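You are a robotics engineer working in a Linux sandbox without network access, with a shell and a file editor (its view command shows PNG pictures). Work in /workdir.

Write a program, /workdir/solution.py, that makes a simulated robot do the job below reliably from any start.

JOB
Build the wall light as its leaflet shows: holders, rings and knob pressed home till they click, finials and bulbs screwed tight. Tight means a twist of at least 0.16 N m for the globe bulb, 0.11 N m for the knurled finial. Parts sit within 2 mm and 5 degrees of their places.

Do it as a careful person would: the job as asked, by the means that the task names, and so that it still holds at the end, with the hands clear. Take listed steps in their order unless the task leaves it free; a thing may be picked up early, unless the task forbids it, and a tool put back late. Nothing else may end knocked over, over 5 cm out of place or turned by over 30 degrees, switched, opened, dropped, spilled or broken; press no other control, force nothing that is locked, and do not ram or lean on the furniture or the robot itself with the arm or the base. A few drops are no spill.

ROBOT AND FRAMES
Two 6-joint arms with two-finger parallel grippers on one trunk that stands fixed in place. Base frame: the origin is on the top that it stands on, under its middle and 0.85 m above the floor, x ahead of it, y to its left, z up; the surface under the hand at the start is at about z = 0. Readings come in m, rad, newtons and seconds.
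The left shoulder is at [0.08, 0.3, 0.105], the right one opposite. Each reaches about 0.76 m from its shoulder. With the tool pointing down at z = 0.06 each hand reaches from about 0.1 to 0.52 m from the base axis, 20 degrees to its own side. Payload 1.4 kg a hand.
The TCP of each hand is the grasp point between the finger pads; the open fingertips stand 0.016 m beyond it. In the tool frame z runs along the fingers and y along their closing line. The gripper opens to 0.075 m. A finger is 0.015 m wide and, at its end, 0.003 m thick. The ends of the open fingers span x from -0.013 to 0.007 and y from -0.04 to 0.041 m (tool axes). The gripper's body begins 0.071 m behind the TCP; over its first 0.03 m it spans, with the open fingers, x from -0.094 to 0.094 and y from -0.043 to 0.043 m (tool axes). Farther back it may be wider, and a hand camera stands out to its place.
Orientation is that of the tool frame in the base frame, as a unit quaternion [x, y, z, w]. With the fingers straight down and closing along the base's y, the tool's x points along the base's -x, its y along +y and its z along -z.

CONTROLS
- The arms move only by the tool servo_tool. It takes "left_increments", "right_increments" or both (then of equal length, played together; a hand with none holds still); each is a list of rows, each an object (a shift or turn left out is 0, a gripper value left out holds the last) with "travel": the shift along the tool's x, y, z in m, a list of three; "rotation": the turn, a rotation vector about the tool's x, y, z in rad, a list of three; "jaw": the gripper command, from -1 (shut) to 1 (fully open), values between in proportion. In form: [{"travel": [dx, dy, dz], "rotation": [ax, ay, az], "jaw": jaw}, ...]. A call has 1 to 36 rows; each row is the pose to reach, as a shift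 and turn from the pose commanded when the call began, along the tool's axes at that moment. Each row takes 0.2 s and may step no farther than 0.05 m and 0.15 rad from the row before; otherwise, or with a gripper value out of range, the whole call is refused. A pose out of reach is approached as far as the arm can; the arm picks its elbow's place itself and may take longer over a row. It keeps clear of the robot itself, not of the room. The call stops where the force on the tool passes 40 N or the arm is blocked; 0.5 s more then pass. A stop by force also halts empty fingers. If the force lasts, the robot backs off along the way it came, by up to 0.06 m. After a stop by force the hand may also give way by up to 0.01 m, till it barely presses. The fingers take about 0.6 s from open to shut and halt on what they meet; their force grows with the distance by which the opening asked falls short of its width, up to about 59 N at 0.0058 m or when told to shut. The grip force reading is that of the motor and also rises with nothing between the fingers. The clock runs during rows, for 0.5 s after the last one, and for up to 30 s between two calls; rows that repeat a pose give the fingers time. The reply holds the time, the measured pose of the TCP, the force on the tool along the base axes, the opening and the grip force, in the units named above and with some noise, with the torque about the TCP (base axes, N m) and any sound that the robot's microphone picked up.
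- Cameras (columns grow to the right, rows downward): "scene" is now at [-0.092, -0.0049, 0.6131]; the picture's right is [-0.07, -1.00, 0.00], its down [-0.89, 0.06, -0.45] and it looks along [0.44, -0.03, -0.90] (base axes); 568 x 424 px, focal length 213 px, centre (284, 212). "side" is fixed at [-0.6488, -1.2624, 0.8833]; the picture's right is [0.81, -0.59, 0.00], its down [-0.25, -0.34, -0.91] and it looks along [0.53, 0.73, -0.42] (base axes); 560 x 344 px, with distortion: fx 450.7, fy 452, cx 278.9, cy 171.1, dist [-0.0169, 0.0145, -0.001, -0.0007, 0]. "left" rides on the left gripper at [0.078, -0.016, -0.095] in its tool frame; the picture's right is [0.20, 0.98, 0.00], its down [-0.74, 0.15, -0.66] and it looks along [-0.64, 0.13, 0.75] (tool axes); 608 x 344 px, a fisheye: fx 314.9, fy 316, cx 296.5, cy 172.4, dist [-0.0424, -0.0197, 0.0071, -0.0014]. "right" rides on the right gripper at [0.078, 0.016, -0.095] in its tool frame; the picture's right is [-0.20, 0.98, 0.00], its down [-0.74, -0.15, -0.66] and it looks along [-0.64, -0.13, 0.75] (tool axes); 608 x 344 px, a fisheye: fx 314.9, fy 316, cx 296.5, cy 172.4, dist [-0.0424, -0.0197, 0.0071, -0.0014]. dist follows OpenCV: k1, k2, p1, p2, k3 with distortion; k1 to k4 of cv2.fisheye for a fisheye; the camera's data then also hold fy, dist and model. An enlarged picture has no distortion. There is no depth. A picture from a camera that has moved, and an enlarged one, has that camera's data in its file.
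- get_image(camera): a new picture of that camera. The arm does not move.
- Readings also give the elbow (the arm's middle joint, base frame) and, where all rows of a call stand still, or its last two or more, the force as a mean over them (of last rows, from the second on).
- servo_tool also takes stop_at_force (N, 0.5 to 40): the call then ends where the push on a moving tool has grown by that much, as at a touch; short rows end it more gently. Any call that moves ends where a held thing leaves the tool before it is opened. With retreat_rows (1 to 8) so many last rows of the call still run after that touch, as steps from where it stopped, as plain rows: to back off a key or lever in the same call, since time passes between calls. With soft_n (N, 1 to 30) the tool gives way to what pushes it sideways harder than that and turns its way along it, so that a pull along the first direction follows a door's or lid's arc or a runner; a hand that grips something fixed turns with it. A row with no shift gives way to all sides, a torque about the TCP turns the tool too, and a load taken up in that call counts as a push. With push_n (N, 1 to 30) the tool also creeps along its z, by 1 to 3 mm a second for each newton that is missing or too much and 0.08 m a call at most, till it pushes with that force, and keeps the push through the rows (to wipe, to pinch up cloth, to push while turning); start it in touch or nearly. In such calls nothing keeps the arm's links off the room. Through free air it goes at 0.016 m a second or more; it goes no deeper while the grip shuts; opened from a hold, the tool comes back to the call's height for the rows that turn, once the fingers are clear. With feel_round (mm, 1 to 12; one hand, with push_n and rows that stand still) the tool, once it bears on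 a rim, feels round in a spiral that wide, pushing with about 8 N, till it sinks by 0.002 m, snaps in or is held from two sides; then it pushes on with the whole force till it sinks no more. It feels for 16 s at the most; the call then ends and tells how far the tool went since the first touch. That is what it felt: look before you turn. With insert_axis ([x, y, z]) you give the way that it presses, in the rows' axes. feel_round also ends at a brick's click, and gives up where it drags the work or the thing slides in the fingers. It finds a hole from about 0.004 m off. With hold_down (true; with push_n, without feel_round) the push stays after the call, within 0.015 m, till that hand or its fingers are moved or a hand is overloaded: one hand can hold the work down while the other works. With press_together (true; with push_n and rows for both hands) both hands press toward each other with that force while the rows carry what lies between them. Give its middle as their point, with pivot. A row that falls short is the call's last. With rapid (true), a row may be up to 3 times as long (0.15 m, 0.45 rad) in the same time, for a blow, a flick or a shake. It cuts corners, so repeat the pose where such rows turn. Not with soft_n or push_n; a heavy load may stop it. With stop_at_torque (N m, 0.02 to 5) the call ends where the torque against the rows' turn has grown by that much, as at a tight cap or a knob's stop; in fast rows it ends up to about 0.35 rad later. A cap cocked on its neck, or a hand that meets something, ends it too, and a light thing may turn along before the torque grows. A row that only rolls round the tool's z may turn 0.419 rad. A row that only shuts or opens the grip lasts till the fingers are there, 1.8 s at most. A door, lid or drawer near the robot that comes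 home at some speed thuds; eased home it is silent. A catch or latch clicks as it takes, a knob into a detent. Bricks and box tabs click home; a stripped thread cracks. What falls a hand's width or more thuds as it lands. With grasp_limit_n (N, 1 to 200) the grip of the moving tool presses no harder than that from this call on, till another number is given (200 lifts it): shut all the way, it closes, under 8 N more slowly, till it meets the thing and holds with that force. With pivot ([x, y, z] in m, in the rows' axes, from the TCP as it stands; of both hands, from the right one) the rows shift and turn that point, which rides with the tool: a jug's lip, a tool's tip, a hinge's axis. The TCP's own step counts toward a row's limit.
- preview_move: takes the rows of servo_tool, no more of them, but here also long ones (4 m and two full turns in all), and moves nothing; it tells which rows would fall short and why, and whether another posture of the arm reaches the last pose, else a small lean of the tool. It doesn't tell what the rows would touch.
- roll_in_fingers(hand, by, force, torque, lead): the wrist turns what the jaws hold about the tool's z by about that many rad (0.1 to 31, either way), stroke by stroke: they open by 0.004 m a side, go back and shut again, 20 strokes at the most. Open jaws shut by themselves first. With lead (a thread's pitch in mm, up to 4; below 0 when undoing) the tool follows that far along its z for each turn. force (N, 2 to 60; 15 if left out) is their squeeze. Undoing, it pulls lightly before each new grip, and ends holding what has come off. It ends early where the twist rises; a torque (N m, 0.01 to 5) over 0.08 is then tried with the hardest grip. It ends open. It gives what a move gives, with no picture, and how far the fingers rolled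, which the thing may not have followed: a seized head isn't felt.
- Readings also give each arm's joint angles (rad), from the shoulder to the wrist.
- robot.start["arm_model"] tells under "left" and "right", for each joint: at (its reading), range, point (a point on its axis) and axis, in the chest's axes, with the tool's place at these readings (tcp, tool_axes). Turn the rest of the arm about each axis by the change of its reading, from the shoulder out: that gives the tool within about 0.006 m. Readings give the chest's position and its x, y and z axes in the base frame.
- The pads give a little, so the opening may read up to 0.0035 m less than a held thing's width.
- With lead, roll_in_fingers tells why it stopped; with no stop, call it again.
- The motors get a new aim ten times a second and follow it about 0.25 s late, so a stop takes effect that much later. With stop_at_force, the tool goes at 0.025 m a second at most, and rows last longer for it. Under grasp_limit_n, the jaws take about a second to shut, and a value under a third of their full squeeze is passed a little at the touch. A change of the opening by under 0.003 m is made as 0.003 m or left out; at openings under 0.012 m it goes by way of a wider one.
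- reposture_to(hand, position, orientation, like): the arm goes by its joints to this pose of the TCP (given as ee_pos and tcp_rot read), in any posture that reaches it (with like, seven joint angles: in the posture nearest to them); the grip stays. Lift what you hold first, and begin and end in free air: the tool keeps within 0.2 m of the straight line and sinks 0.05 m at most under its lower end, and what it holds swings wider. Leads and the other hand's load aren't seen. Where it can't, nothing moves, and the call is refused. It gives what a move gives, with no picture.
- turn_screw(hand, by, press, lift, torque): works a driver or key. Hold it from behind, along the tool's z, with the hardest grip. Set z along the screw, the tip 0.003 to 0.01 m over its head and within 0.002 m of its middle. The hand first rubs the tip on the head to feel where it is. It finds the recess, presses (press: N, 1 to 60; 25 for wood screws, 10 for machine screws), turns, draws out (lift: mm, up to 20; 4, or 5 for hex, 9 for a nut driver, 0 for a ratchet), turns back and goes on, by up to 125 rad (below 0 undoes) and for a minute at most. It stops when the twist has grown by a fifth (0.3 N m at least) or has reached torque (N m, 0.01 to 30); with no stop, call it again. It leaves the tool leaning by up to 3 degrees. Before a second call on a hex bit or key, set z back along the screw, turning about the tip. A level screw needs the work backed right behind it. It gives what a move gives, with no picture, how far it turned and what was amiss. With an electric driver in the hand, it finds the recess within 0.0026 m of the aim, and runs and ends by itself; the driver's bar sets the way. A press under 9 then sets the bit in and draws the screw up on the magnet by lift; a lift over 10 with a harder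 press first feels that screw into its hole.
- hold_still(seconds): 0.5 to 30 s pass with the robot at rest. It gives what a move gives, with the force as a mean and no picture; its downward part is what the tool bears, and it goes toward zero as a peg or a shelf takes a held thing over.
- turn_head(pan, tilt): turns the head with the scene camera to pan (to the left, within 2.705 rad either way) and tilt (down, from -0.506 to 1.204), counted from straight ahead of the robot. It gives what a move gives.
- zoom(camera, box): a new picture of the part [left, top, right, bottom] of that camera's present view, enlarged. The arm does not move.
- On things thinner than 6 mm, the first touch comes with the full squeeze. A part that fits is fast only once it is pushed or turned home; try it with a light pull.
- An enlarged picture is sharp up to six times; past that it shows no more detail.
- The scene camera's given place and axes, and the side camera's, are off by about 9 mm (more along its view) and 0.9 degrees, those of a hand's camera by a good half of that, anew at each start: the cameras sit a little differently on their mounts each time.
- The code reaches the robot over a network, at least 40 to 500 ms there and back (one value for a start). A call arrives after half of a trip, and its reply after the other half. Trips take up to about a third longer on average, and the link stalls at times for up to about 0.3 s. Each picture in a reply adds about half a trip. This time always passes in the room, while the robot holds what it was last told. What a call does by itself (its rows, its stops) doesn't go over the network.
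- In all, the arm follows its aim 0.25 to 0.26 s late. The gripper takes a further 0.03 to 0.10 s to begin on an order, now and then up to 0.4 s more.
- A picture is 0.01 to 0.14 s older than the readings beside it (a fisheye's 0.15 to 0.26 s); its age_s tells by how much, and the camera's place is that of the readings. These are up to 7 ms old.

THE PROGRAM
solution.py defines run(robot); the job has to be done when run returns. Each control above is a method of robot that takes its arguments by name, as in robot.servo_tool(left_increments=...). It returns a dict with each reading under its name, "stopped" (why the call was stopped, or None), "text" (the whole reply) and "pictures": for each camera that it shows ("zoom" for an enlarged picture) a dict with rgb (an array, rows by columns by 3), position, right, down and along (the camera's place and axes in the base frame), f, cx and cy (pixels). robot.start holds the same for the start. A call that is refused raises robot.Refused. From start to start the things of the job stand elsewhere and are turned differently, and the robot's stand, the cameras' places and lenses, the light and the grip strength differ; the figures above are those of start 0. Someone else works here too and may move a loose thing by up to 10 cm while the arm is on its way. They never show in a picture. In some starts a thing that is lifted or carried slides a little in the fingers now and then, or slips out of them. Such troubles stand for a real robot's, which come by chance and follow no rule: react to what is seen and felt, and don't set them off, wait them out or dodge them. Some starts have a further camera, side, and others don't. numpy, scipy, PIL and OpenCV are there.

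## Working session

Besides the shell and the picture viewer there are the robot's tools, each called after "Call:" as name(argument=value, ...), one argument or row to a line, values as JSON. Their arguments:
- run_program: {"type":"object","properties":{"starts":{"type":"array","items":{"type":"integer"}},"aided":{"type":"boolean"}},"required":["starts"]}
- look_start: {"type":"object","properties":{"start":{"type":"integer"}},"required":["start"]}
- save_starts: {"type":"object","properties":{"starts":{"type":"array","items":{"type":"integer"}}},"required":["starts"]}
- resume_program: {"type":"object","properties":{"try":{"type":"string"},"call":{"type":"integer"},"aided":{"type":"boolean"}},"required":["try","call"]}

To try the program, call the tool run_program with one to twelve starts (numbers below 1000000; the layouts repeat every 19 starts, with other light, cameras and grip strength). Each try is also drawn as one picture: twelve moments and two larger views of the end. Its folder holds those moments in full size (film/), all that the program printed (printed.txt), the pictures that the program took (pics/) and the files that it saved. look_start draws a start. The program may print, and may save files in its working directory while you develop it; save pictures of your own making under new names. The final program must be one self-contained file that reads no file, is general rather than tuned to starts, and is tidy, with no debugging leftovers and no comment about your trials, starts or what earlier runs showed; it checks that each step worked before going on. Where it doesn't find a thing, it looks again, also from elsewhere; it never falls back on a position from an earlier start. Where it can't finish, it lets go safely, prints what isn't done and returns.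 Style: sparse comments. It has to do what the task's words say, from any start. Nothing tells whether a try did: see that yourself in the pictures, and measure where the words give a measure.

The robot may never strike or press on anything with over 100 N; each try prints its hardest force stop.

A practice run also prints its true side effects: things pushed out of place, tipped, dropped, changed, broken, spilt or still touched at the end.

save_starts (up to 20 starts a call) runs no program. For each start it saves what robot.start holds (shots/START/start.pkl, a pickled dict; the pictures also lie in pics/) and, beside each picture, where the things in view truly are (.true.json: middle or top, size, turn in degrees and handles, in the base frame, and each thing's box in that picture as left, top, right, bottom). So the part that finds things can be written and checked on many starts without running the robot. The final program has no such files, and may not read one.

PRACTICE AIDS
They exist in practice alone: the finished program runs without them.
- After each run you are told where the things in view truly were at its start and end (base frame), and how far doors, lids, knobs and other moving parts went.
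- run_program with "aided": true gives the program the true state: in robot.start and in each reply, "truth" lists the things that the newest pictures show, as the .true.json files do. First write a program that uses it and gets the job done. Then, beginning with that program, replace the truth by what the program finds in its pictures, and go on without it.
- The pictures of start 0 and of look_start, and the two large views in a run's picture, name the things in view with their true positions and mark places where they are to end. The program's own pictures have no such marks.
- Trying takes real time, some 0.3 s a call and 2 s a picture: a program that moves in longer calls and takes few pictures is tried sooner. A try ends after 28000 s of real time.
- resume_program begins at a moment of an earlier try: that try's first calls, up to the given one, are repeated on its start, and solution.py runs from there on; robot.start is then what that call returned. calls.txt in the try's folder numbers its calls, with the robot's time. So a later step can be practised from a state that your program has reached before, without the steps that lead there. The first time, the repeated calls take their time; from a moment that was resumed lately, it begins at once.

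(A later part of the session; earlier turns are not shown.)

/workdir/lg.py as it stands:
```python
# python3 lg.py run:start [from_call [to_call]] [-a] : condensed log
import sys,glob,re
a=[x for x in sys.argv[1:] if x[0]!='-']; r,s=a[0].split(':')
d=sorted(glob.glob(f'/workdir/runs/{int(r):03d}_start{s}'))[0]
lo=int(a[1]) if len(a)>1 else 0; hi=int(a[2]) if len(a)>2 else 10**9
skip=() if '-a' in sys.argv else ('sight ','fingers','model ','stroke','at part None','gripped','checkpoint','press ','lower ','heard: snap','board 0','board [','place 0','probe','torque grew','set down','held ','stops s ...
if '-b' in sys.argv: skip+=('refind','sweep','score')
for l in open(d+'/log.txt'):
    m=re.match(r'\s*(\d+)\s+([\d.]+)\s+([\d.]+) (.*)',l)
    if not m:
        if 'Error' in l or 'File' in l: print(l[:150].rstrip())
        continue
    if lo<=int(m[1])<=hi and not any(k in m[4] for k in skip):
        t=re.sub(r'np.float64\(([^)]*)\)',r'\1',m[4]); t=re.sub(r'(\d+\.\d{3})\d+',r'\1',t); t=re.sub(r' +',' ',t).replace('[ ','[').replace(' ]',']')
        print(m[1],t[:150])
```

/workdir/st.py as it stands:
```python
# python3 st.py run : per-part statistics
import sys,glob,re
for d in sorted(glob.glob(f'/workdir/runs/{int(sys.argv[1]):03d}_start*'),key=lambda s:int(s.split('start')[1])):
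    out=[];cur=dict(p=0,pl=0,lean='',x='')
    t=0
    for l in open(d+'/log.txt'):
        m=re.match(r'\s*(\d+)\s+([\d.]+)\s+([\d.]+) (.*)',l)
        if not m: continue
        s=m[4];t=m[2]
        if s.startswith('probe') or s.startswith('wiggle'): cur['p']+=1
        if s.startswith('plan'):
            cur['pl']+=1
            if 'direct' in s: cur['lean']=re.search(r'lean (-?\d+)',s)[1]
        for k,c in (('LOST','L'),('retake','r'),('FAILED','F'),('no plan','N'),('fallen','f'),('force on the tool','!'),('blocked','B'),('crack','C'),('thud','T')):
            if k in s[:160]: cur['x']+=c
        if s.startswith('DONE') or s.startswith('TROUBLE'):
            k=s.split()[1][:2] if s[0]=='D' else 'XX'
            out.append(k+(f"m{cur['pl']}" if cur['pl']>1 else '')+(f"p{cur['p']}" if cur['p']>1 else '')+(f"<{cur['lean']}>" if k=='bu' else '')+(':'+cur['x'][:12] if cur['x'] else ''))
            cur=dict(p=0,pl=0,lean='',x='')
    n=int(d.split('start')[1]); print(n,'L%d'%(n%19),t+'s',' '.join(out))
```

Call:
run_program(
  starts=[70,71,72,73,74,75,76,77,78,79,80,81],
)

```text
start 70: the program ran to its end; ended at 2642 s after 1186 calls; force stops 0; side effects: none; picture: runs/042_start70/film.png
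truly, at the start (base frame, m): light backboard middle [0.274, 0.208, 0.027], turned 159.0 degrees; rosette middle [0.305, 0.405, 0.011], turned -90.0 degrees; amber shade middle [0.238, -0.024, 0.012], turned -90.0 degrees; rosette middle [0.305, 0.483, 0.011], turned -90.0 degrees; amber shade middle [0.238, -0.112, 0.012], turned -90.0 degrees; rosette middle [0.235, 0.475, 0.011], turned -160.0 degrees; amber shade middle [0.238, -0.2, 0.012], turned -90.0 degrees; cover plate middle [0.408, 0.49, 0.013], turned -90.0 degrees; lamp holder middle [0.096, 0.455, 0.012], turned 166.0 degrees; shade ring middle [0.31, -0.032, 0.013], turned -31.0 degrees; globe bulb middle [0.396, -0.024, 0.042], turned -90.0 degrees; lamp holder middle [0.23, 0.573, 0.018], turned -51.0 degrees; shade ring middle [0.308, -0.091, 0.013], turned -10.0 degrees; globe bulb middle [0.426, -0.112, 0.024], turned 61.0 degrees; lamp holder middle [0.137, 0.55, 0.013], turned -144.0 degrees; shade ring middle [0.318, -0.184, 0.013], turned -90.0 degrees
truly, at the end (base frame, m): light backboard middle [0.274, 0.208, 0.027], turned 159.0 degrees; rosette middle [0.344, 0.167, 0.05], turned -125.0 degrees; amber shade middle [0.344, 0.167, 0.063], turned -52.0 degrees; rosette middle [0.269, 0.196, 0.05], turned -141.0 degrees; amber shade middle [0.27, 0.195, 0.063], turned -52.0 degrees; rosette middle [0.194, 0.223, 0.05], turned 147.0 degrees; amber shade middle [0.194, 0.224, 0.063], turned -81.0 degrees; cover plate middle [0.269, 0.195, 0.036], turned 160.0 degrees; lamp holder middle [0.269, 0.196, 0.048], turned -78.0 degrees; shade ring middle [0.344, 0.167, 0.067], turned 52.0 degrees; globe bulb middle [0.344, 0.167, 0.092], turned -61.0 degrees; lamp holder middle [0.344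, 0.167, 0.048], turned 173.0 degrees; shade ring middle [0.269, 0.196, 0.067], turned 132.0 degrees; globe bulb middle [0.269, 0.196, 0.092], turned 145.0 degrees; lamp holder middle [0.194, 0.223, 0.048], turned -175.0 degrees; shade ring middle [0.194, 0.224, 0.067], turned -36.0 degrees
left: []

start 71: the program ran to its end; ended at 2515 s after 990 calls; force stops 0; side effects: none; picture: runs/042_start71/film.png
truly, at the start (base frame, m): light backboard middle [0.309, 0.187, 0.027], turned 149.0 degrees; rosette middle [0.292, 0.408, 0.011], turned -168.0 degrees; amber shade middle [0.253, -0.005, 0.012], turned 10.0 degrees; rosette middle [0.317, 0.486, 0.011], turned -63.0 degrees; amber shade middle [0.245, -0.084, 0.012], turned -87.0 degrees; rosette middle [0.305, 0.561, 0.011], turned -90.0 degrees; amber shade middle [0.249, -0.172, 0.012], turned -87.0 degrees; cover plate middle [0.408, 0.49, 0.013], turned -90.0 degrees; lamp holder middle [0.138, 0.474, 0.013], turned 100.0 degrees; shade ring middle [0.321, 0.007, 0.013], turned -87.0 degrees; globe bulb middle [0.412, 0.037, 0.024], turned 121.0 degrees; lamp holder middle [0.147, 0.547, 0.013], turned 12.0 degrees; shade ring middle [0.317, -0.084, 0.013], turned -14.0 degrees; globe bulb middle [0.403, -0.073, 0.042], turned -87.0 degrees; lamp holder middle [0.15, 0.392, 0.013], turned -55.0 degrees; shade ring middle [0.318, -0.157, 0.013], turned -135.0 degrees
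truly, at the end (base frame, m): light backboard middle [0.31, 0.188, 0.027], turned 148.0 degrees; rosette middle [0.234, 0.219, 0.05], turned 132.0 degrees; amber shade middle [0.302, 0.177, 0.063], turned 23.0 degrees; rosette middle [0.303, 0.177, 0.05], turned -126.0 degrees; amber shade middle [0.372, 0.135, 0.063], turned -58.0 degrees; rosette middle [0.371, 0.135, 0.05], turned -165.0 degrees; amber shade middle [0.235, 0.219, 0.063], turned -27.0 degrees; cover plate middle [0.304, 0.176, 0.036], turned 149.0 degrees; lamp holder middle [0.303, 0.177, 0.048], turned 73.0 degrees; shade ring middle [0.371, 0.135, 0.067], turned -75.0 degrees; globe bulb middle [0.235, 0.219, 0.092], turned 92.0 degrees; lamp holder middle [0.371, 0.135, 0.048], turned 135.0 degrees; shade ring middle [0.303, 0.177, 0.067], turned 104.0 degrees; globe bulb middle [0.371, 0.135, 0.092], turned -68.0 degrees; lamp holder middle [0.235, 0.219, 0.048], turned 135.0 degrees; shade ring middle [0.235, 0.219, 0.067], turned -77.0 degrees
left: []

start 72: the program ran to its end; ended at 2186 s after 936 calls; force stops 0; side effects: none; picture: runs/042_start72/film.png
truly, at the start (base frame, m): light backboard middle [0.31, 0.053, 0.027], turned -8.0 degrees; rosette middle [0.28, 0.249, 0.011], turned 179.0 degrees; amber shade middle [0.241, -0.156, 0.012], turned -88.0 degrees; rosette middle [0.241, 0.38, 0.011], turned 59.0 degrees; amber shade middle [0.245, -0.244, 0.012], turned -88.0 degrees; rosette middle [0.322, 0.346, 0.011], turned 104.0 degrees; amber shade middle [0.249, -0.332, 0.012], turned -88.0 degrees; cover plate middle [0.408, 0.34, 0.013], turned -90.0 degrees; lamp holder middle [0.178, 0.205, 0.013], turned -78.0 degrees; shade ring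 middle [0.33, -0.134, 0.013], turned 32.0 degrees; globe bulb middle [0.399, -0.149, 0.042], turned -88.0 degrees; lamp holder middle [0.235, 0.308, 0.031], turned -90.0 degrees; shade ring middle [0.345, -0.201, 0.013], turned -90.0 degrees; globe bulb middle [0.403, -0.233, 0.042], turned -88.0 degrees; lamp holder middle [0.113, 0.482, 0.012], turned -27.0 degrees; shade ring middle [0.345, -0.322, 0.013], turned 137.0 degrees
truly, at the end (base frame, m): light backboard middle [0.31, 0.053, 0.027], turned -8.0 degrees; rosette middle [0.232, 0.077, 0.05], turned -175.0 degrees; amber shade middle [0.234, 0.078, 0.063], turned 36.0 degrees; rosette middle [0.391, 0.055, 0.05], turned 25.0 degrees; amber shade middle [0.313, 0.067, 0.063], turned 68.0 degrees; rosette middle [0.312, 0.066, 0.05], turned 89.0 degrees; amber shade middle [0.392, 0.055, 0.063], turned 40.0 degrees; cover plate middle [0.312, 0.065, 0.036], turned 172.0 degrees; lamp holder middle [0.312, 0.066, 0.048], turned -117.0 degrees; shade ring middle [0.233, 0.077, 0.067], turned -37.0 degrees; globe bulb middle [0.312, 0.066, 0.092], turned -60.0 degrees; lamp holder middle [0.233, 0.077, 0.048], turned -143.0 degrees; shade ring middle [0.312, 0.066, 0.067], turned -9.0 degrees; globe bulb middle [0.233, 0.077, 0.092], turned -29.0 degrees; lamp holder middle [0.391, 0.054, 0.048], turned -57.0 degrees; shade ring middle [0.391, 0.054, 0.067], turned -172.0 degrees
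left: []

start 73: the program ran to its end; ended at 2281 s after 890 calls; force stops 0; side effects: none; picture: runs/042_start73/film.png
truly, at the start (base frame, m): light backboard middle [0.348, 0.301, 0.027], turned -89.0 degrees; rosette middle [0.304, 0.486, 0.011], turned -48.0 degrees; amber shade middle [0.238, 0.076, 0.012], turned -90.0 degrees; rosette middle [0.305, 0.583, 0.011], turned -90.0 degrees; amber shade middle [0.238, -0.012, 0.012], turned -90.0 degrees; rosette middle [0.321, 0.688, 0.011], turned -47.0 degrees; amber shade middle [0.238, -0.1, 0.012], turned -90.0 degrees; cover plate middle [0.408, 0.59, 0.013], turned -90.0 degrees; lamp holder middle [0.103, 0.478, 0.013], turned -54.0 degrees; shade ring middle [0.317, 0.1, 0.013], turned -45.0 degrees; globe bulb middle [0.396, 0.076, 0.042], turned -90.0 degrees; lamp holder middle [0.085, 0.642, 0.013], turned 18.0 degrees; shade ring middle [0.336, 0.011, 0.013], turned -12.0 degrees; globe bulb middle [0.434, -0.035, 0.024], turned -95.0 degrees; lamp holder middle [0.135, 0.55, 0.013], turned -156.0 degrees; shade ring middle [0.331, -0.056, 0.013], turned 39.0 degrees
truly, at the end (base frame, m): light backboard middle [0.347, 0.301, 0.027], turned -89.0 degrees; rosette middle [0.361, 0.302, 0.05], turned 149.0 degrees; amber shade middle [0.36, 0.381, 0.063], turned 0.0 degrees; rosette middle [0.36, 0.381, 0.05], turned -89.0 degrees; amber shade middle [0.361, 0.301, 0.063], turned -88.0 degrees; rosette middle [0.362, 0.221, 0.05], turned -33.0 degrees; amber shade middle [0.362, 0.221, 0.063], turned -43.0 degrees; cover plate middle [0.361, 0.302, 0.036], turned 91.0 degrees; lamp holder middle [0.359, 0.381, 0.048], turned -166.0 degrees; shade ring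 middle [0.36, 0.301, 0.067], turned 46.0 degrees; globe bulb middle [0.359, 0.381, 0.092], turned -41.0 degrees; lamp holder middle [0.361, 0.301, 0.048], turned 174.0 degrees; shade ring middle [0.359, 0.381, 0.067], turned 50.0 degrees; globe bulb middle [0.362, 0.221, 0.092], turned -127.0 degrees; lamp holder middle [0.362, 0.221, 0.048], turned 151.0 degrees; shade ring middle [0.362, 0.221, 0.067], turned 178.0 degrees
left: []

start 74: the program ran to its end; ended at 1872 s after 778 calls; force stops 0; side effects: none; picture: runs/042_start74/film.png
truly, at the start (base frame, m): light backboard middle [0.308, 0.086, 0.027], turned -60.0 degrees; rosette middle [0.326, 0.29, 0.011], turned 142.0 degrees; amber shade middle [0.238, -0.124, 0.012], turned -90.0 degrees; rosette middle [0.24, 0.431, 0.011], turned 117.0 degrees; amber shade middle [0.238, -0.212, 0.012], turned -90.0 degrees; rosette middle [0.332, 0.443, 0.011], turned -4.0 degrees; amber shade middle [0.238, -0.3, 0.012], turned -90.0 degrees; cover plate middle [0.408, 0.39, 0.013], turned -90.0 degrees; lamp holder middle [0.082, 0.436, 0.012], turned 152.0 degrees; shade ring middle [0.326, -0.133, 0.013], turned 71.0 degrees; globe bulb middle [0.396, -0.124, 0.042], turned -90.0 degrees; lamp holder middle [0.138, 0.283, 0.012], turned -18.0 degrees; shade ring middle [0.301, -0.19, 0.013], turned 167.0 degrees; globe bulb middle [0.437, -0.221, 0.024], turned 3.0 degrees; lamp holder middle [0.078, 0.516, 0.013], turned 8.0 degrees; shade ring middle [0.312, -0.309, 0.013], turned 23.0 degrees
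truly, at the end (base frame, m): light backboard middle [0.308, 0.086, 0.027], turned -60.0 degrees; rosette middle [0.359, 0.024, 0.05], turned -23.0 degrees; amber shade middle [0.279, 0.162, 0.063], turned 15.0 degrees; rosette middle [0.319, 0.093, 0.05], turned 43.0 degrees; amber shade middle [0.319, 0.094, 0.063], turned -60.0 degrees; rosette middle [0.28, 0.162, 0.05], turned -93.0 degrees; amber shade middle [0.238, -0.3, 0.012], turned -90.0 degrees; cover plate middle [0.319, 0.094, 0.036], turned 120.0 degrees; lamp holder middle [0.319, 0.093, 0.048], turned -10.0 degrees; shade ring middle [0.326, -0.133, 0.013], turned 71.0 degrees; globe bulb middle [0.396, -0.124, 0.042], turned -90.0 degrees; lamp holder middle [0.359, 0.023, 0.048], turned -36.0 degrees; shade ring middle [0.301, -0.19, 0.013], turned 167.0 degrees; globe bulb middle [0.437, -0.221, 0.024], turned 3.0 degrees; lamp holder middle [0.28, 0.162, 0.048], turned 150.0 degrees; shade ring middle [0.312, -0.309, 0.013], turned 23.0 degrees
no shade is to be found
left: ['1 x shade', '3 x ring', '3 x bulb', '1 x knob']

start 75: the program ran to its end; ended at 2325 s after 984 calls; force stops 1, the hardest at 48 N; side effects: none; picture: runs/042_start75/film.png
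truly, at the start (base frame, m): light backboard middle [0.286, 0.313, 0.027], turned -156.0 degrees; rosette middle [0.305, 0.505, 0.011], turned -90.0 degrees; amber shade middle [0.243, 0.1, 0.012], turned -92.0 degrees; rosette middle [0.305, 0.583, 0.011], turned -90.0 degrees; amber shade middle [0.24, 0.012, 0.012], turned -92.0 degrees; rosette middle [0.305, 0.661, 0.011], turned -90.0 degrees; amber shade middle [0.237, -0.076, 0.012], turned -92.0 degrees; cover plate middle [0.408, 0.59, 0.013], turned -90.0 degrees; lamp holder middle [0.166, 0.593, 0.013], turned -95.0 degrees; shade ring middle [0.32, 0.122, 0.013], turned -80.0 degrees; globe bulb middle [0.401, 0.095, 0.042], turned -92.0 degrees; lamp holder middle [0.069, 0.669, 0.013], turned 110.0 degrees; shade ring middle [0.336, 0.039, 0.013], turned 116.0 degrees; globe bulb middle [0.398, 0.011, 0.042], turned -92.0 degrees; lamp holder middle [0.099, 0.53, 0.013], turned 52.0 degrees; shade ring middle [0.306, -0.046, 0.013], turned -156.0 degrees
truly, at the end (base frame, m): light backboard middle [0.287, 0.312, 0.027], turned -156.0 degrees; rosette middle [0.365, 0.333, 0.05], turned -124.0 degrees; amber shade middle [0.365, 0.333, 0.063], turned -39.0 degrees; rosette middle [0.293, 0.301, 0.05], turned -126.0 degrees; amber shade middle [0.219, 0.268, 0.063], turned -44.0 degrees; rosette middle [0.22, 0.268, 0.05], turned -94.0 degrees; amber shade middle [0.293, 0.301, 0.063], turned 5.0 degrees; cover plate middle [0.293, 0.3, 0.036], turned -156.0 degrees; lamp holder middle [0.292, 0.301, 0.048], turned 109.0 degrees; shade ring middle [0.292, 0.301, 0.067], turned -58.0 degrees; globe bulb middle [0.366, 0.333, 0.092], turned -48.0 degrees; lamp holder middle [0.366, 0.333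, 0.048], turned 98.0 degrees; shade ring middle [0.219, 0.268, 0.067], turned -101.0 degrees; globe bulb middle [0.292, 0.301, 0.092], turned -52.0 degrees; lamp holder middle [0.219, 0.268, 0.048], turned 66.0 degrees; shade ring middle [0.366, 0.333, 0.067], turned -89.0 degrees
left: []

start 76: the program ran to its end; ended at 2265 s after 1014 calls; force stops 0; side effects: none; picture: runs/042_start76/film.png
truly, at the start (base frame, m): light backboard middle [0.351, -0.002, 0.027], turned -78.0 degrees; rosette middle [0.328, 0.198, 0.011], turned 145.0 degrees; amber shade middle [0.238, -0.224, 0.012], turned -90.0 degrees; rosette middle [0.305, 0.297, 0.011], turned 105.0 degrees; amber shade middle [0.238, -0.312, 0.012], turned -90.0 degrees; rosette middle [0.236, 0.198, 0.011], turned -114.0 degrees; amber shade middle [0.238, -0.4, 0.012], turned -90.0 degrees; cover plate middle [0.408, 0.29, 0.013], turned -90.0 degrees; lamp holder middle [0.09, 0.153, 0.013], turned 66.0 degrees; shade ring middle [0.312, -0.231, 0.013], turned -163.0 degrees; globe bulb middle [0.428, -0.226, 0.024], turned 28.0 degrees; lamp holder middle [0.158, 0.361, 0.013], turned 125.0 degrees; shade ring middle [0.337, -0.3, 0.013], turned -175.0 degrees; globe bulb middle [0.396, -0.308, 0.042], turned -90.0 degrees; lamp holder middle [0.235, 0.318, 0.031], turned -90.0 degrees; shade ring middle [0.323, -0.409, 0.013], turned 26.0 degrees
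truly, at the end (base frame, m): light backboard middle [0.351, -0.002, 0.027], turned -78.0 degrees; rosette middle [0.363, 0.002, 0.05], turned 99.0 degrees; amber shade middle [0.364, 0.002, 0.063], turned -49.0 degrees; rosette middle [0.347, 0.079, 0.05], turned 27.0 degrees; amber shade middle [0.379, -0.078, 0.063], turned -18.0 degrees; rosette middle [0.38, -0.077, 0.05], turned 42.0 degrees; amber shade middle [0.347, 0.08, 0.063], turned 56.0 degrees; cover plate middle [0.363, 0.0, 0.036], turned 102.0 degrees; lamp holder middle [0.363, 0.001, 0.048], turned 83.0 degrees; shade ring middle [0.347, 0.079, 0.067], turned -122.0 degrees; globe bulb middle [0.363, 0.001, 0.092], turned 171.0 degrees; lamp holder middle [0.38, -0.077, 0.048], turned 144.0 degrees; shade ring middle [0.38, -0.077, 0.067], turned -134.0 degrees; globe bulb middle [0.347, 0.079, 0.092], turned -31.0 degrees; lamp holder middle [0.347, 0.079, 0.048], turned -138.0 degrees; shade ring middle [0.363, 0.001, 0.067], turned -22.0 degrees
left: []

start 77: the program ran to its end; ended at 2276 s after 1057 calls; force stops 0; side effects: none; picture: runs/042_start77/film.png
truly, at the start (base frame, m): light backboard middle [0.291, 0.291, 0.027], turned 20.0 degrees; rosette middle [0.305, 0.505, 0.011], turned -90.0 degrees; amber shade middle [0.238, 0.076, 0.012], turned -90.0 degrees; rosette middle [0.305, 0.583, 0.011], turned -90.0 degrees; amber shade middle [0.238, -0.012, 0.012], turned -90.0 degrees; rosette middle [0.293, 0.651, 0.011], turned 57.0 degrees; amber shade middle [0.238, -0.1, 0.012], turned -90.0 degrees; cover plate middle [0.408, 0.59, 0.013], turned -90.0 degrees; lamp holder middle [0.175, 0.675, 0.012], turned -175.0 degrees; shade ring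 middle [0.304, 0.069, 0.013], turned -25.0 degrees; globe bulb middle [0.421, 0.088, 0.025], turned 95.0 degrees; lamp holder middle [0.136, 0.461, 0.013], turned -38.0 degrees; shade ring middle [0.318, -0.004, 0.013], turned -90.0 degrees; globe bulb middle [0.418, -0.012, 0.03], turned 14.0 degrees; lamp holder middle [0.06, 0.608, 0.013], turned -165.0 degrees; shade ring middle [0.313, -0.106, 0.013], turned 127.0 degrees
truly, at the end (base frame, m): light backboard middle [0.291, 0.291, 0.027], turned 20.0 degrees; rosette middle [0.211, 0.276, 0.05], turned -116.0 degrees; amber shade middle [0.286, 0.303, 0.063], turned -41.0 degrees; rosette middle [0.287, 0.304, 0.05], turned -131.0 degrees; amber shade middle [0.211, 0.276, 0.063], turned -42.0 degrees; rosette middle [0.362, 0.331, 0.05], turned -28.0 degrees; amber shade middle [0.362, 0.331, 0.063], turned 3.0 degrees; cover plate middle [0.287, 0.303, 0.036], turned -160.0 degrees; lamp holder middle [0.362, 0.331, 0.048], turned 126.0 degrees; shade ring middle [0.211, 0.276, 0.067], turned 8.0 degrees; globe bulb middle [0.211, 0.276, 0.092], turned 135.0 degrees; lamp holder middle [0.211, 0.276, 0.048], turned 168.0 degrees; shade ring middle [0.286, 0.304, 0.067], turned -42.0 degrees; globe bulb middle [0.286, 0.304, 0.092], turned -143.0 degrees; lamp holder middle [0.286, 0.304, 0.048], turned 106.0 degrees; shade ring middle [0.362, 0.331, 0.067], turned -139.0 degrees
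left: []

start 78: the program ran to its end; ended at 2624 s after 1186 calls; force stops 0; side effects: none; picture: runs/042_start78/film.png
truly, at the start (base frame, m): light backboard middle [0.273, 0.103, 0.027], turned -51.0 degrees; rosette middle [0.305, 0.305, 0.011], turned -90.0 degrees; amber shade middle [0.235, -0.122, 0.012], turned -90.0 degrees; rosette middle [0.289, 0.38, 0.011], turned 10.0 degrees; amber shade middle [0.235, -0.21, 0.012], turned -90.0 degrees; rosette middle [0.305, 0.461, 0.011], turned -90.0 degrees; amber shade middle [0.235, -0.298, 0.012], turned -90.0 degrees; cover plate middle [0.408, 0.39, 0.013], turned -90.0 degrees; lamp holder middle [0.228, 0.416, 0.018], turned -167.0 degrees; shade ring middle [0.327, -0.098, 0.013], turned 94.0 degrees; globe bulb middle [0.429, -0.147, 0.025], turned -22.0 degrees; lamp holder middle [0.133, 0.402, 0.012], turned -39.0 degrees; shade ring middle [0.3, -0.174, 0.013], turned 8.0 degrees; globe bulb middle [0.424, -0.232, 0.024], turned 0.0 degrees; lamp holder middle [0.144, 0.504, 0.013], turned -127.0 degrees; shade ring middle [0.3, -0.26, 0.013], turned -143.0 degrees
truly, at the end (base frame, m): light backboard middle [0.274, 0.103, 0.027], turned -51.0 degrees; rosette middle [0.335, 0.048, 0.05], turned -141.0 degrees; amber shade middle [0.232, 0.172, 0.063], turned -175.0 degrees; rosette middle [0.234, 0.173, 0.05], turned -27.0 degrees; amber shade middle [0.284, 0.111, 0.063], turned -21.0 degrees; rosette middle [0.284, 0.111, 0.05], turned -173.0 degrees; amber shade middle [0.335, 0.049, 0.063], turned 129.0 degrees; cover plate middle [0.283, 0.111, 0.036], turned 129.0 degrees; lamp holder middle [0.334, 0.049, 0.048], turned -177.0 degrees; shade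 ring middle [0.233, 0.173, 0.067], turned 101.0 degrees; globe bulb middle [0.334, 0.049, 0.092], turned -115.0 degrees; lamp holder middle [0.233, 0.173, 0.048], turned -92.0 degrees; shade ring middle [0.334, 0.049, 0.067], turned 32.0 degrees; globe bulb middle [0.284, 0.111, 0.092], turned 157.0 degrees; lamp holder middle [0.284, 0.111, 0.048], turned 80.0 degrees; shade ring middle [0.284, 0.111, 0.067], turned -89.0 degrees
left: []

start 79: the program ran to its end; ended at 2754 s after 1112 calls; force stops 0; side effects: none; picture: runs/042_start79/film.png
truly, at the start (base frame, m): light backboard middle [0.278, 0.305, 0.027], turned 25.0 degrees; rosette middle [0.238, 0.616, 0.011], turned -106.0 degrees; amber shade middle [0.238, 0.076, 0.012], turned -90.0 degrees; rosette middle [0.305, 0.583, 0.011], turned -90.0 degrees; amber shade middle [0.238, -0.012, 0.012], turned -90.0 degrees; rosette middle [0.305, 0.661, 0.011], turned -90.0 degrees; amber shade middle [0.238, -0.1, 0.012], turned -90.0 degrees; cover plate middle [0.408, 0.59, 0.013], turned -90.0 degrees; lamp holder middle [0.105, 0.454, 0.012], turned 166.0 degrees; shade ring middle [0.318, 0.076, 0.013], turned -90.0 degrees; globe bulb middle [0.397, 0.102, 0.03], turned 79.0 degrees; lamp holder middle [0.234, 0.49, 0.017], turned -49.0 degrees; shade ring middle [0.329, -0.028, 0.013], turned 74.0 degrees; globe bulb middle [0.396, -0.008, 0.042], turned -90.0 degrees; lamp holder middle [0.118, 0.5, 0.012], turned 39.0 degrees; shade ring middle [0.34, 0.027, 0.013], turned 88.0 degrees
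truly, at the end (base frame, m): light backboard middle [0.278, 0.306, 0.027], turned 24.0 degrees; rosette middle [0.272, 0.318, 0.05], turned -128.0 degrees; amber shade middle [0.2, 0.285, 0.063], turned -37.0 degrees; rosette middle [0.2, 0.285, 0.05], turned -111.0 degrees; amber shade middle [0.273, 0.318, 0.063], turned -32.0 degrees; rosette middle [0.346, 0.351, 0.05], turned -96.0 degrees; amber shade middle [0.346, 0.351, 0.063], turned 8.0 degrees; cover plate middle [0.272, 0.318, 0.036], turned -156.0 degrees; lamp holder middle [0.345, 0.351, 0.048], turned 82.0 degrees; shade ring middle [0.2, 0.285, 0.067], turned -37.0 degrees; globe bulb middle [0.272, 0.318, 0.092], turned -163.0 degrees; lamp holder middle [0.272, 0.318, 0.048], turned 4.0 degrees; shade ring middle [0.272, 0.318, 0.067], turned -173.0 degrees; globe bulb middle [0.2, 0.285, 0.092], turned -50.0 degrees; lamp holder middle [0.2, 0.285, 0.048], turned -106.0 degrees; shade ring middle [0.345, 0.351, 0.067], turned -98.0 degrees
left: []

start 80: the program ran to its end; ended at 2475 s after 1054 calls; force stops 0; side effects: none; picture: runs/042_start80/film.png
truly, at the start (base frame, m): light backboard middle [0.294, 0.285, 0.027], turned 158.0 degrees; rosette middle [0.305, 0.505, 0.011], turned -90.0 degrees; amber shade middle [0.238, 0.076, 0.012], turned -90.0 degrees; rosette middle [0.305, 0.583, 0.011], turned -90.0 degrees; amber shade middle [0.238, -0.012, 0.012], turned -90.0 degrees; rosette middle [0.305, 0.661, 0.011], turned -90.0 degrees; amber shade middle [0.238, -0.1, 0.012], turned -90.0 degrees; cover plate middle [0.408, 0.59, 0.013], turned -90.0 degrees; lamp holder middle [0.114, 0.481, 0.013], turned -175.0 degrees; shade ring middle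 [0.318, 0.076, 0.013], turned -90.0 degrees; globe bulb middle [0.365, 0.111, 0.024], turned -166.0 degrees; lamp holder middle [0.18, 0.448, 0.013], turned -75.0 degrees; shade ring middle [0.324, 0.01, 0.013], turned -96.0 degrees; globe bulb middle [0.354, 0.049, 0.024], turned 160.0 degrees; lamp holder middle [0.095, 0.599, 0.013], turned -38.0 degrees; shade ring middle [0.309, -0.093, 0.013], turned -135.0 degrees
truly, at the end (base frame, m): light backboard middle [0.294, 0.285, 0.027], turned 158.0 degrees; rosette middle [0.29, 0.273, 0.05], turned -140.0 degrees; amber shade middle [0.289, 0.273, 0.063], turned -37.0 degrees; rosette middle [0.216, 0.302, 0.05], turned -155.0 degrees; amber shade middle [0.363, 0.242, 0.063], turned -29.0 degrees; rosette middle [0.364, 0.244, 0.05], turned 172.0 degrees; amber shade middle [0.214, 0.303, 0.063], turned 2.0 degrees; cover plate middle [0.289, 0.273, 0.036], turned 158.0 degrees; lamp holder middle [0.289, 0.273, 0.048], turned 112.0 degrees; shade ring middle [0.215, 0.303, 0.067], turned -37.0 degrees; globe bulb middle [0.289, 0.273, 0.092], turned -155.0 degrees; lamp holder middle [0.215, 0.303, 0.048], turned -143.0 degrees; shade ring middle [0.364, 0.243, 0.067], turned 17.0 degrees; globe bulb middle [0.364, 0.243, 0.092], turned -102.0 degrees; lamp holder middle [0.364, 0.243, 0.048], turned 173.0 degrees; shade ring middle [0.289, 0.273, 0.067], turned -171.0 degrees
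left: []

start 81: the program ran to its end; ended at 4022 s after 1311 calls; force stops 0; side effects: none; picture: runs/042_start81/film.png
truly, at the start (base frame, m): light backboard middle [0.344, 0.2, 0.027], turned -97.0 degrees; rosette middle [0.305, 0.405, 0.011], turned -90.0 degrees; amber shade middle [0.238, -0.024, 0.012], turned -90.0 degrees; rosette middle [0.305, 0.483, 0.011], turned -90.0 degrees; amber shade middle [0.238, -0.112, 0.012], turned -90.0 degrees; rosette middle [0.273, 0.575, 0.011], turned -16.0 degrees; amber shade middle [0.238, -0.2, 0.012], turned -90.0 degrees; cover plate middle [0.408, 0.49, 0.013], turned -90.0 degrees; lamp holder middle [0.149, 0.496, 0.013], turned 176.0 degrees; shade ring middle [0.318, -0.024, 0.013], turned -90.0 degrees; globe bulb middle [0.396, -0.024, 0.042], turned -90.0 degrees; lamp holder middle [0.088, 0.527, 0.013], turned -116.0 degrees; shade ring middle [0.333, -0.079, 0.013], turned 8.0 degrees; globe bulb middle [0.396, -0.108, 0.042], turned -90.0 degrees; lamp holder middle [0.128, 0.39, 0.013], turned -80.0 degrees; shade ring middle [0.318, -0.184, 0.013], turned -90.0 degrees
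truly, at the end (base frame, m): light backboard middle [0.342, 0.198, 0.027], turned -96.0 degrees; rosette middle [0.362, 0.275, 0.05], turned -82.0 degrees; amber shade middle [0.362, 0.276, 0.063], turned 5.0 degrees; rosette middle [0.347, 0.117, 0.05], turned -156.0 degrees; amber shade middle [0.346, 0.116, 0.063], turned -67.0 degrees; rosette middle [0.355, 0.196, 0.05], turned -170.0 degrees; amber shade middle [0.355, 0.196, 0.063], turned -82.0 degrees; cover plate middle [0.355, 0.197, 0.036], turned 84.0 degrees; lamp holder middle [0.363, 0.276, 0.048], turned 153.0 degrees; shade ring middle [0.363, 0.276, 0.067], turned 24.0 degrees; globe bulb middle [0.363, 0.276, 0.092], turned -33.0 degrees; lamp holder middle [0.354, 0.196, 0.048], turned 130.0 degrees; shade ring middle [0.354, 0.196, 0.067], turned 150.0 degrees; globe bulb middle [0.354, 0.196, 0.092], turned -59.0 degrees; lamp holder middle [0.346, 0.117, 0.048], turned 124.0 degrees; shade ring middle [0.346, 0.117, 0.067], turned -51.0 degrees
the knob will not go home
left: ['1 x knob']
```

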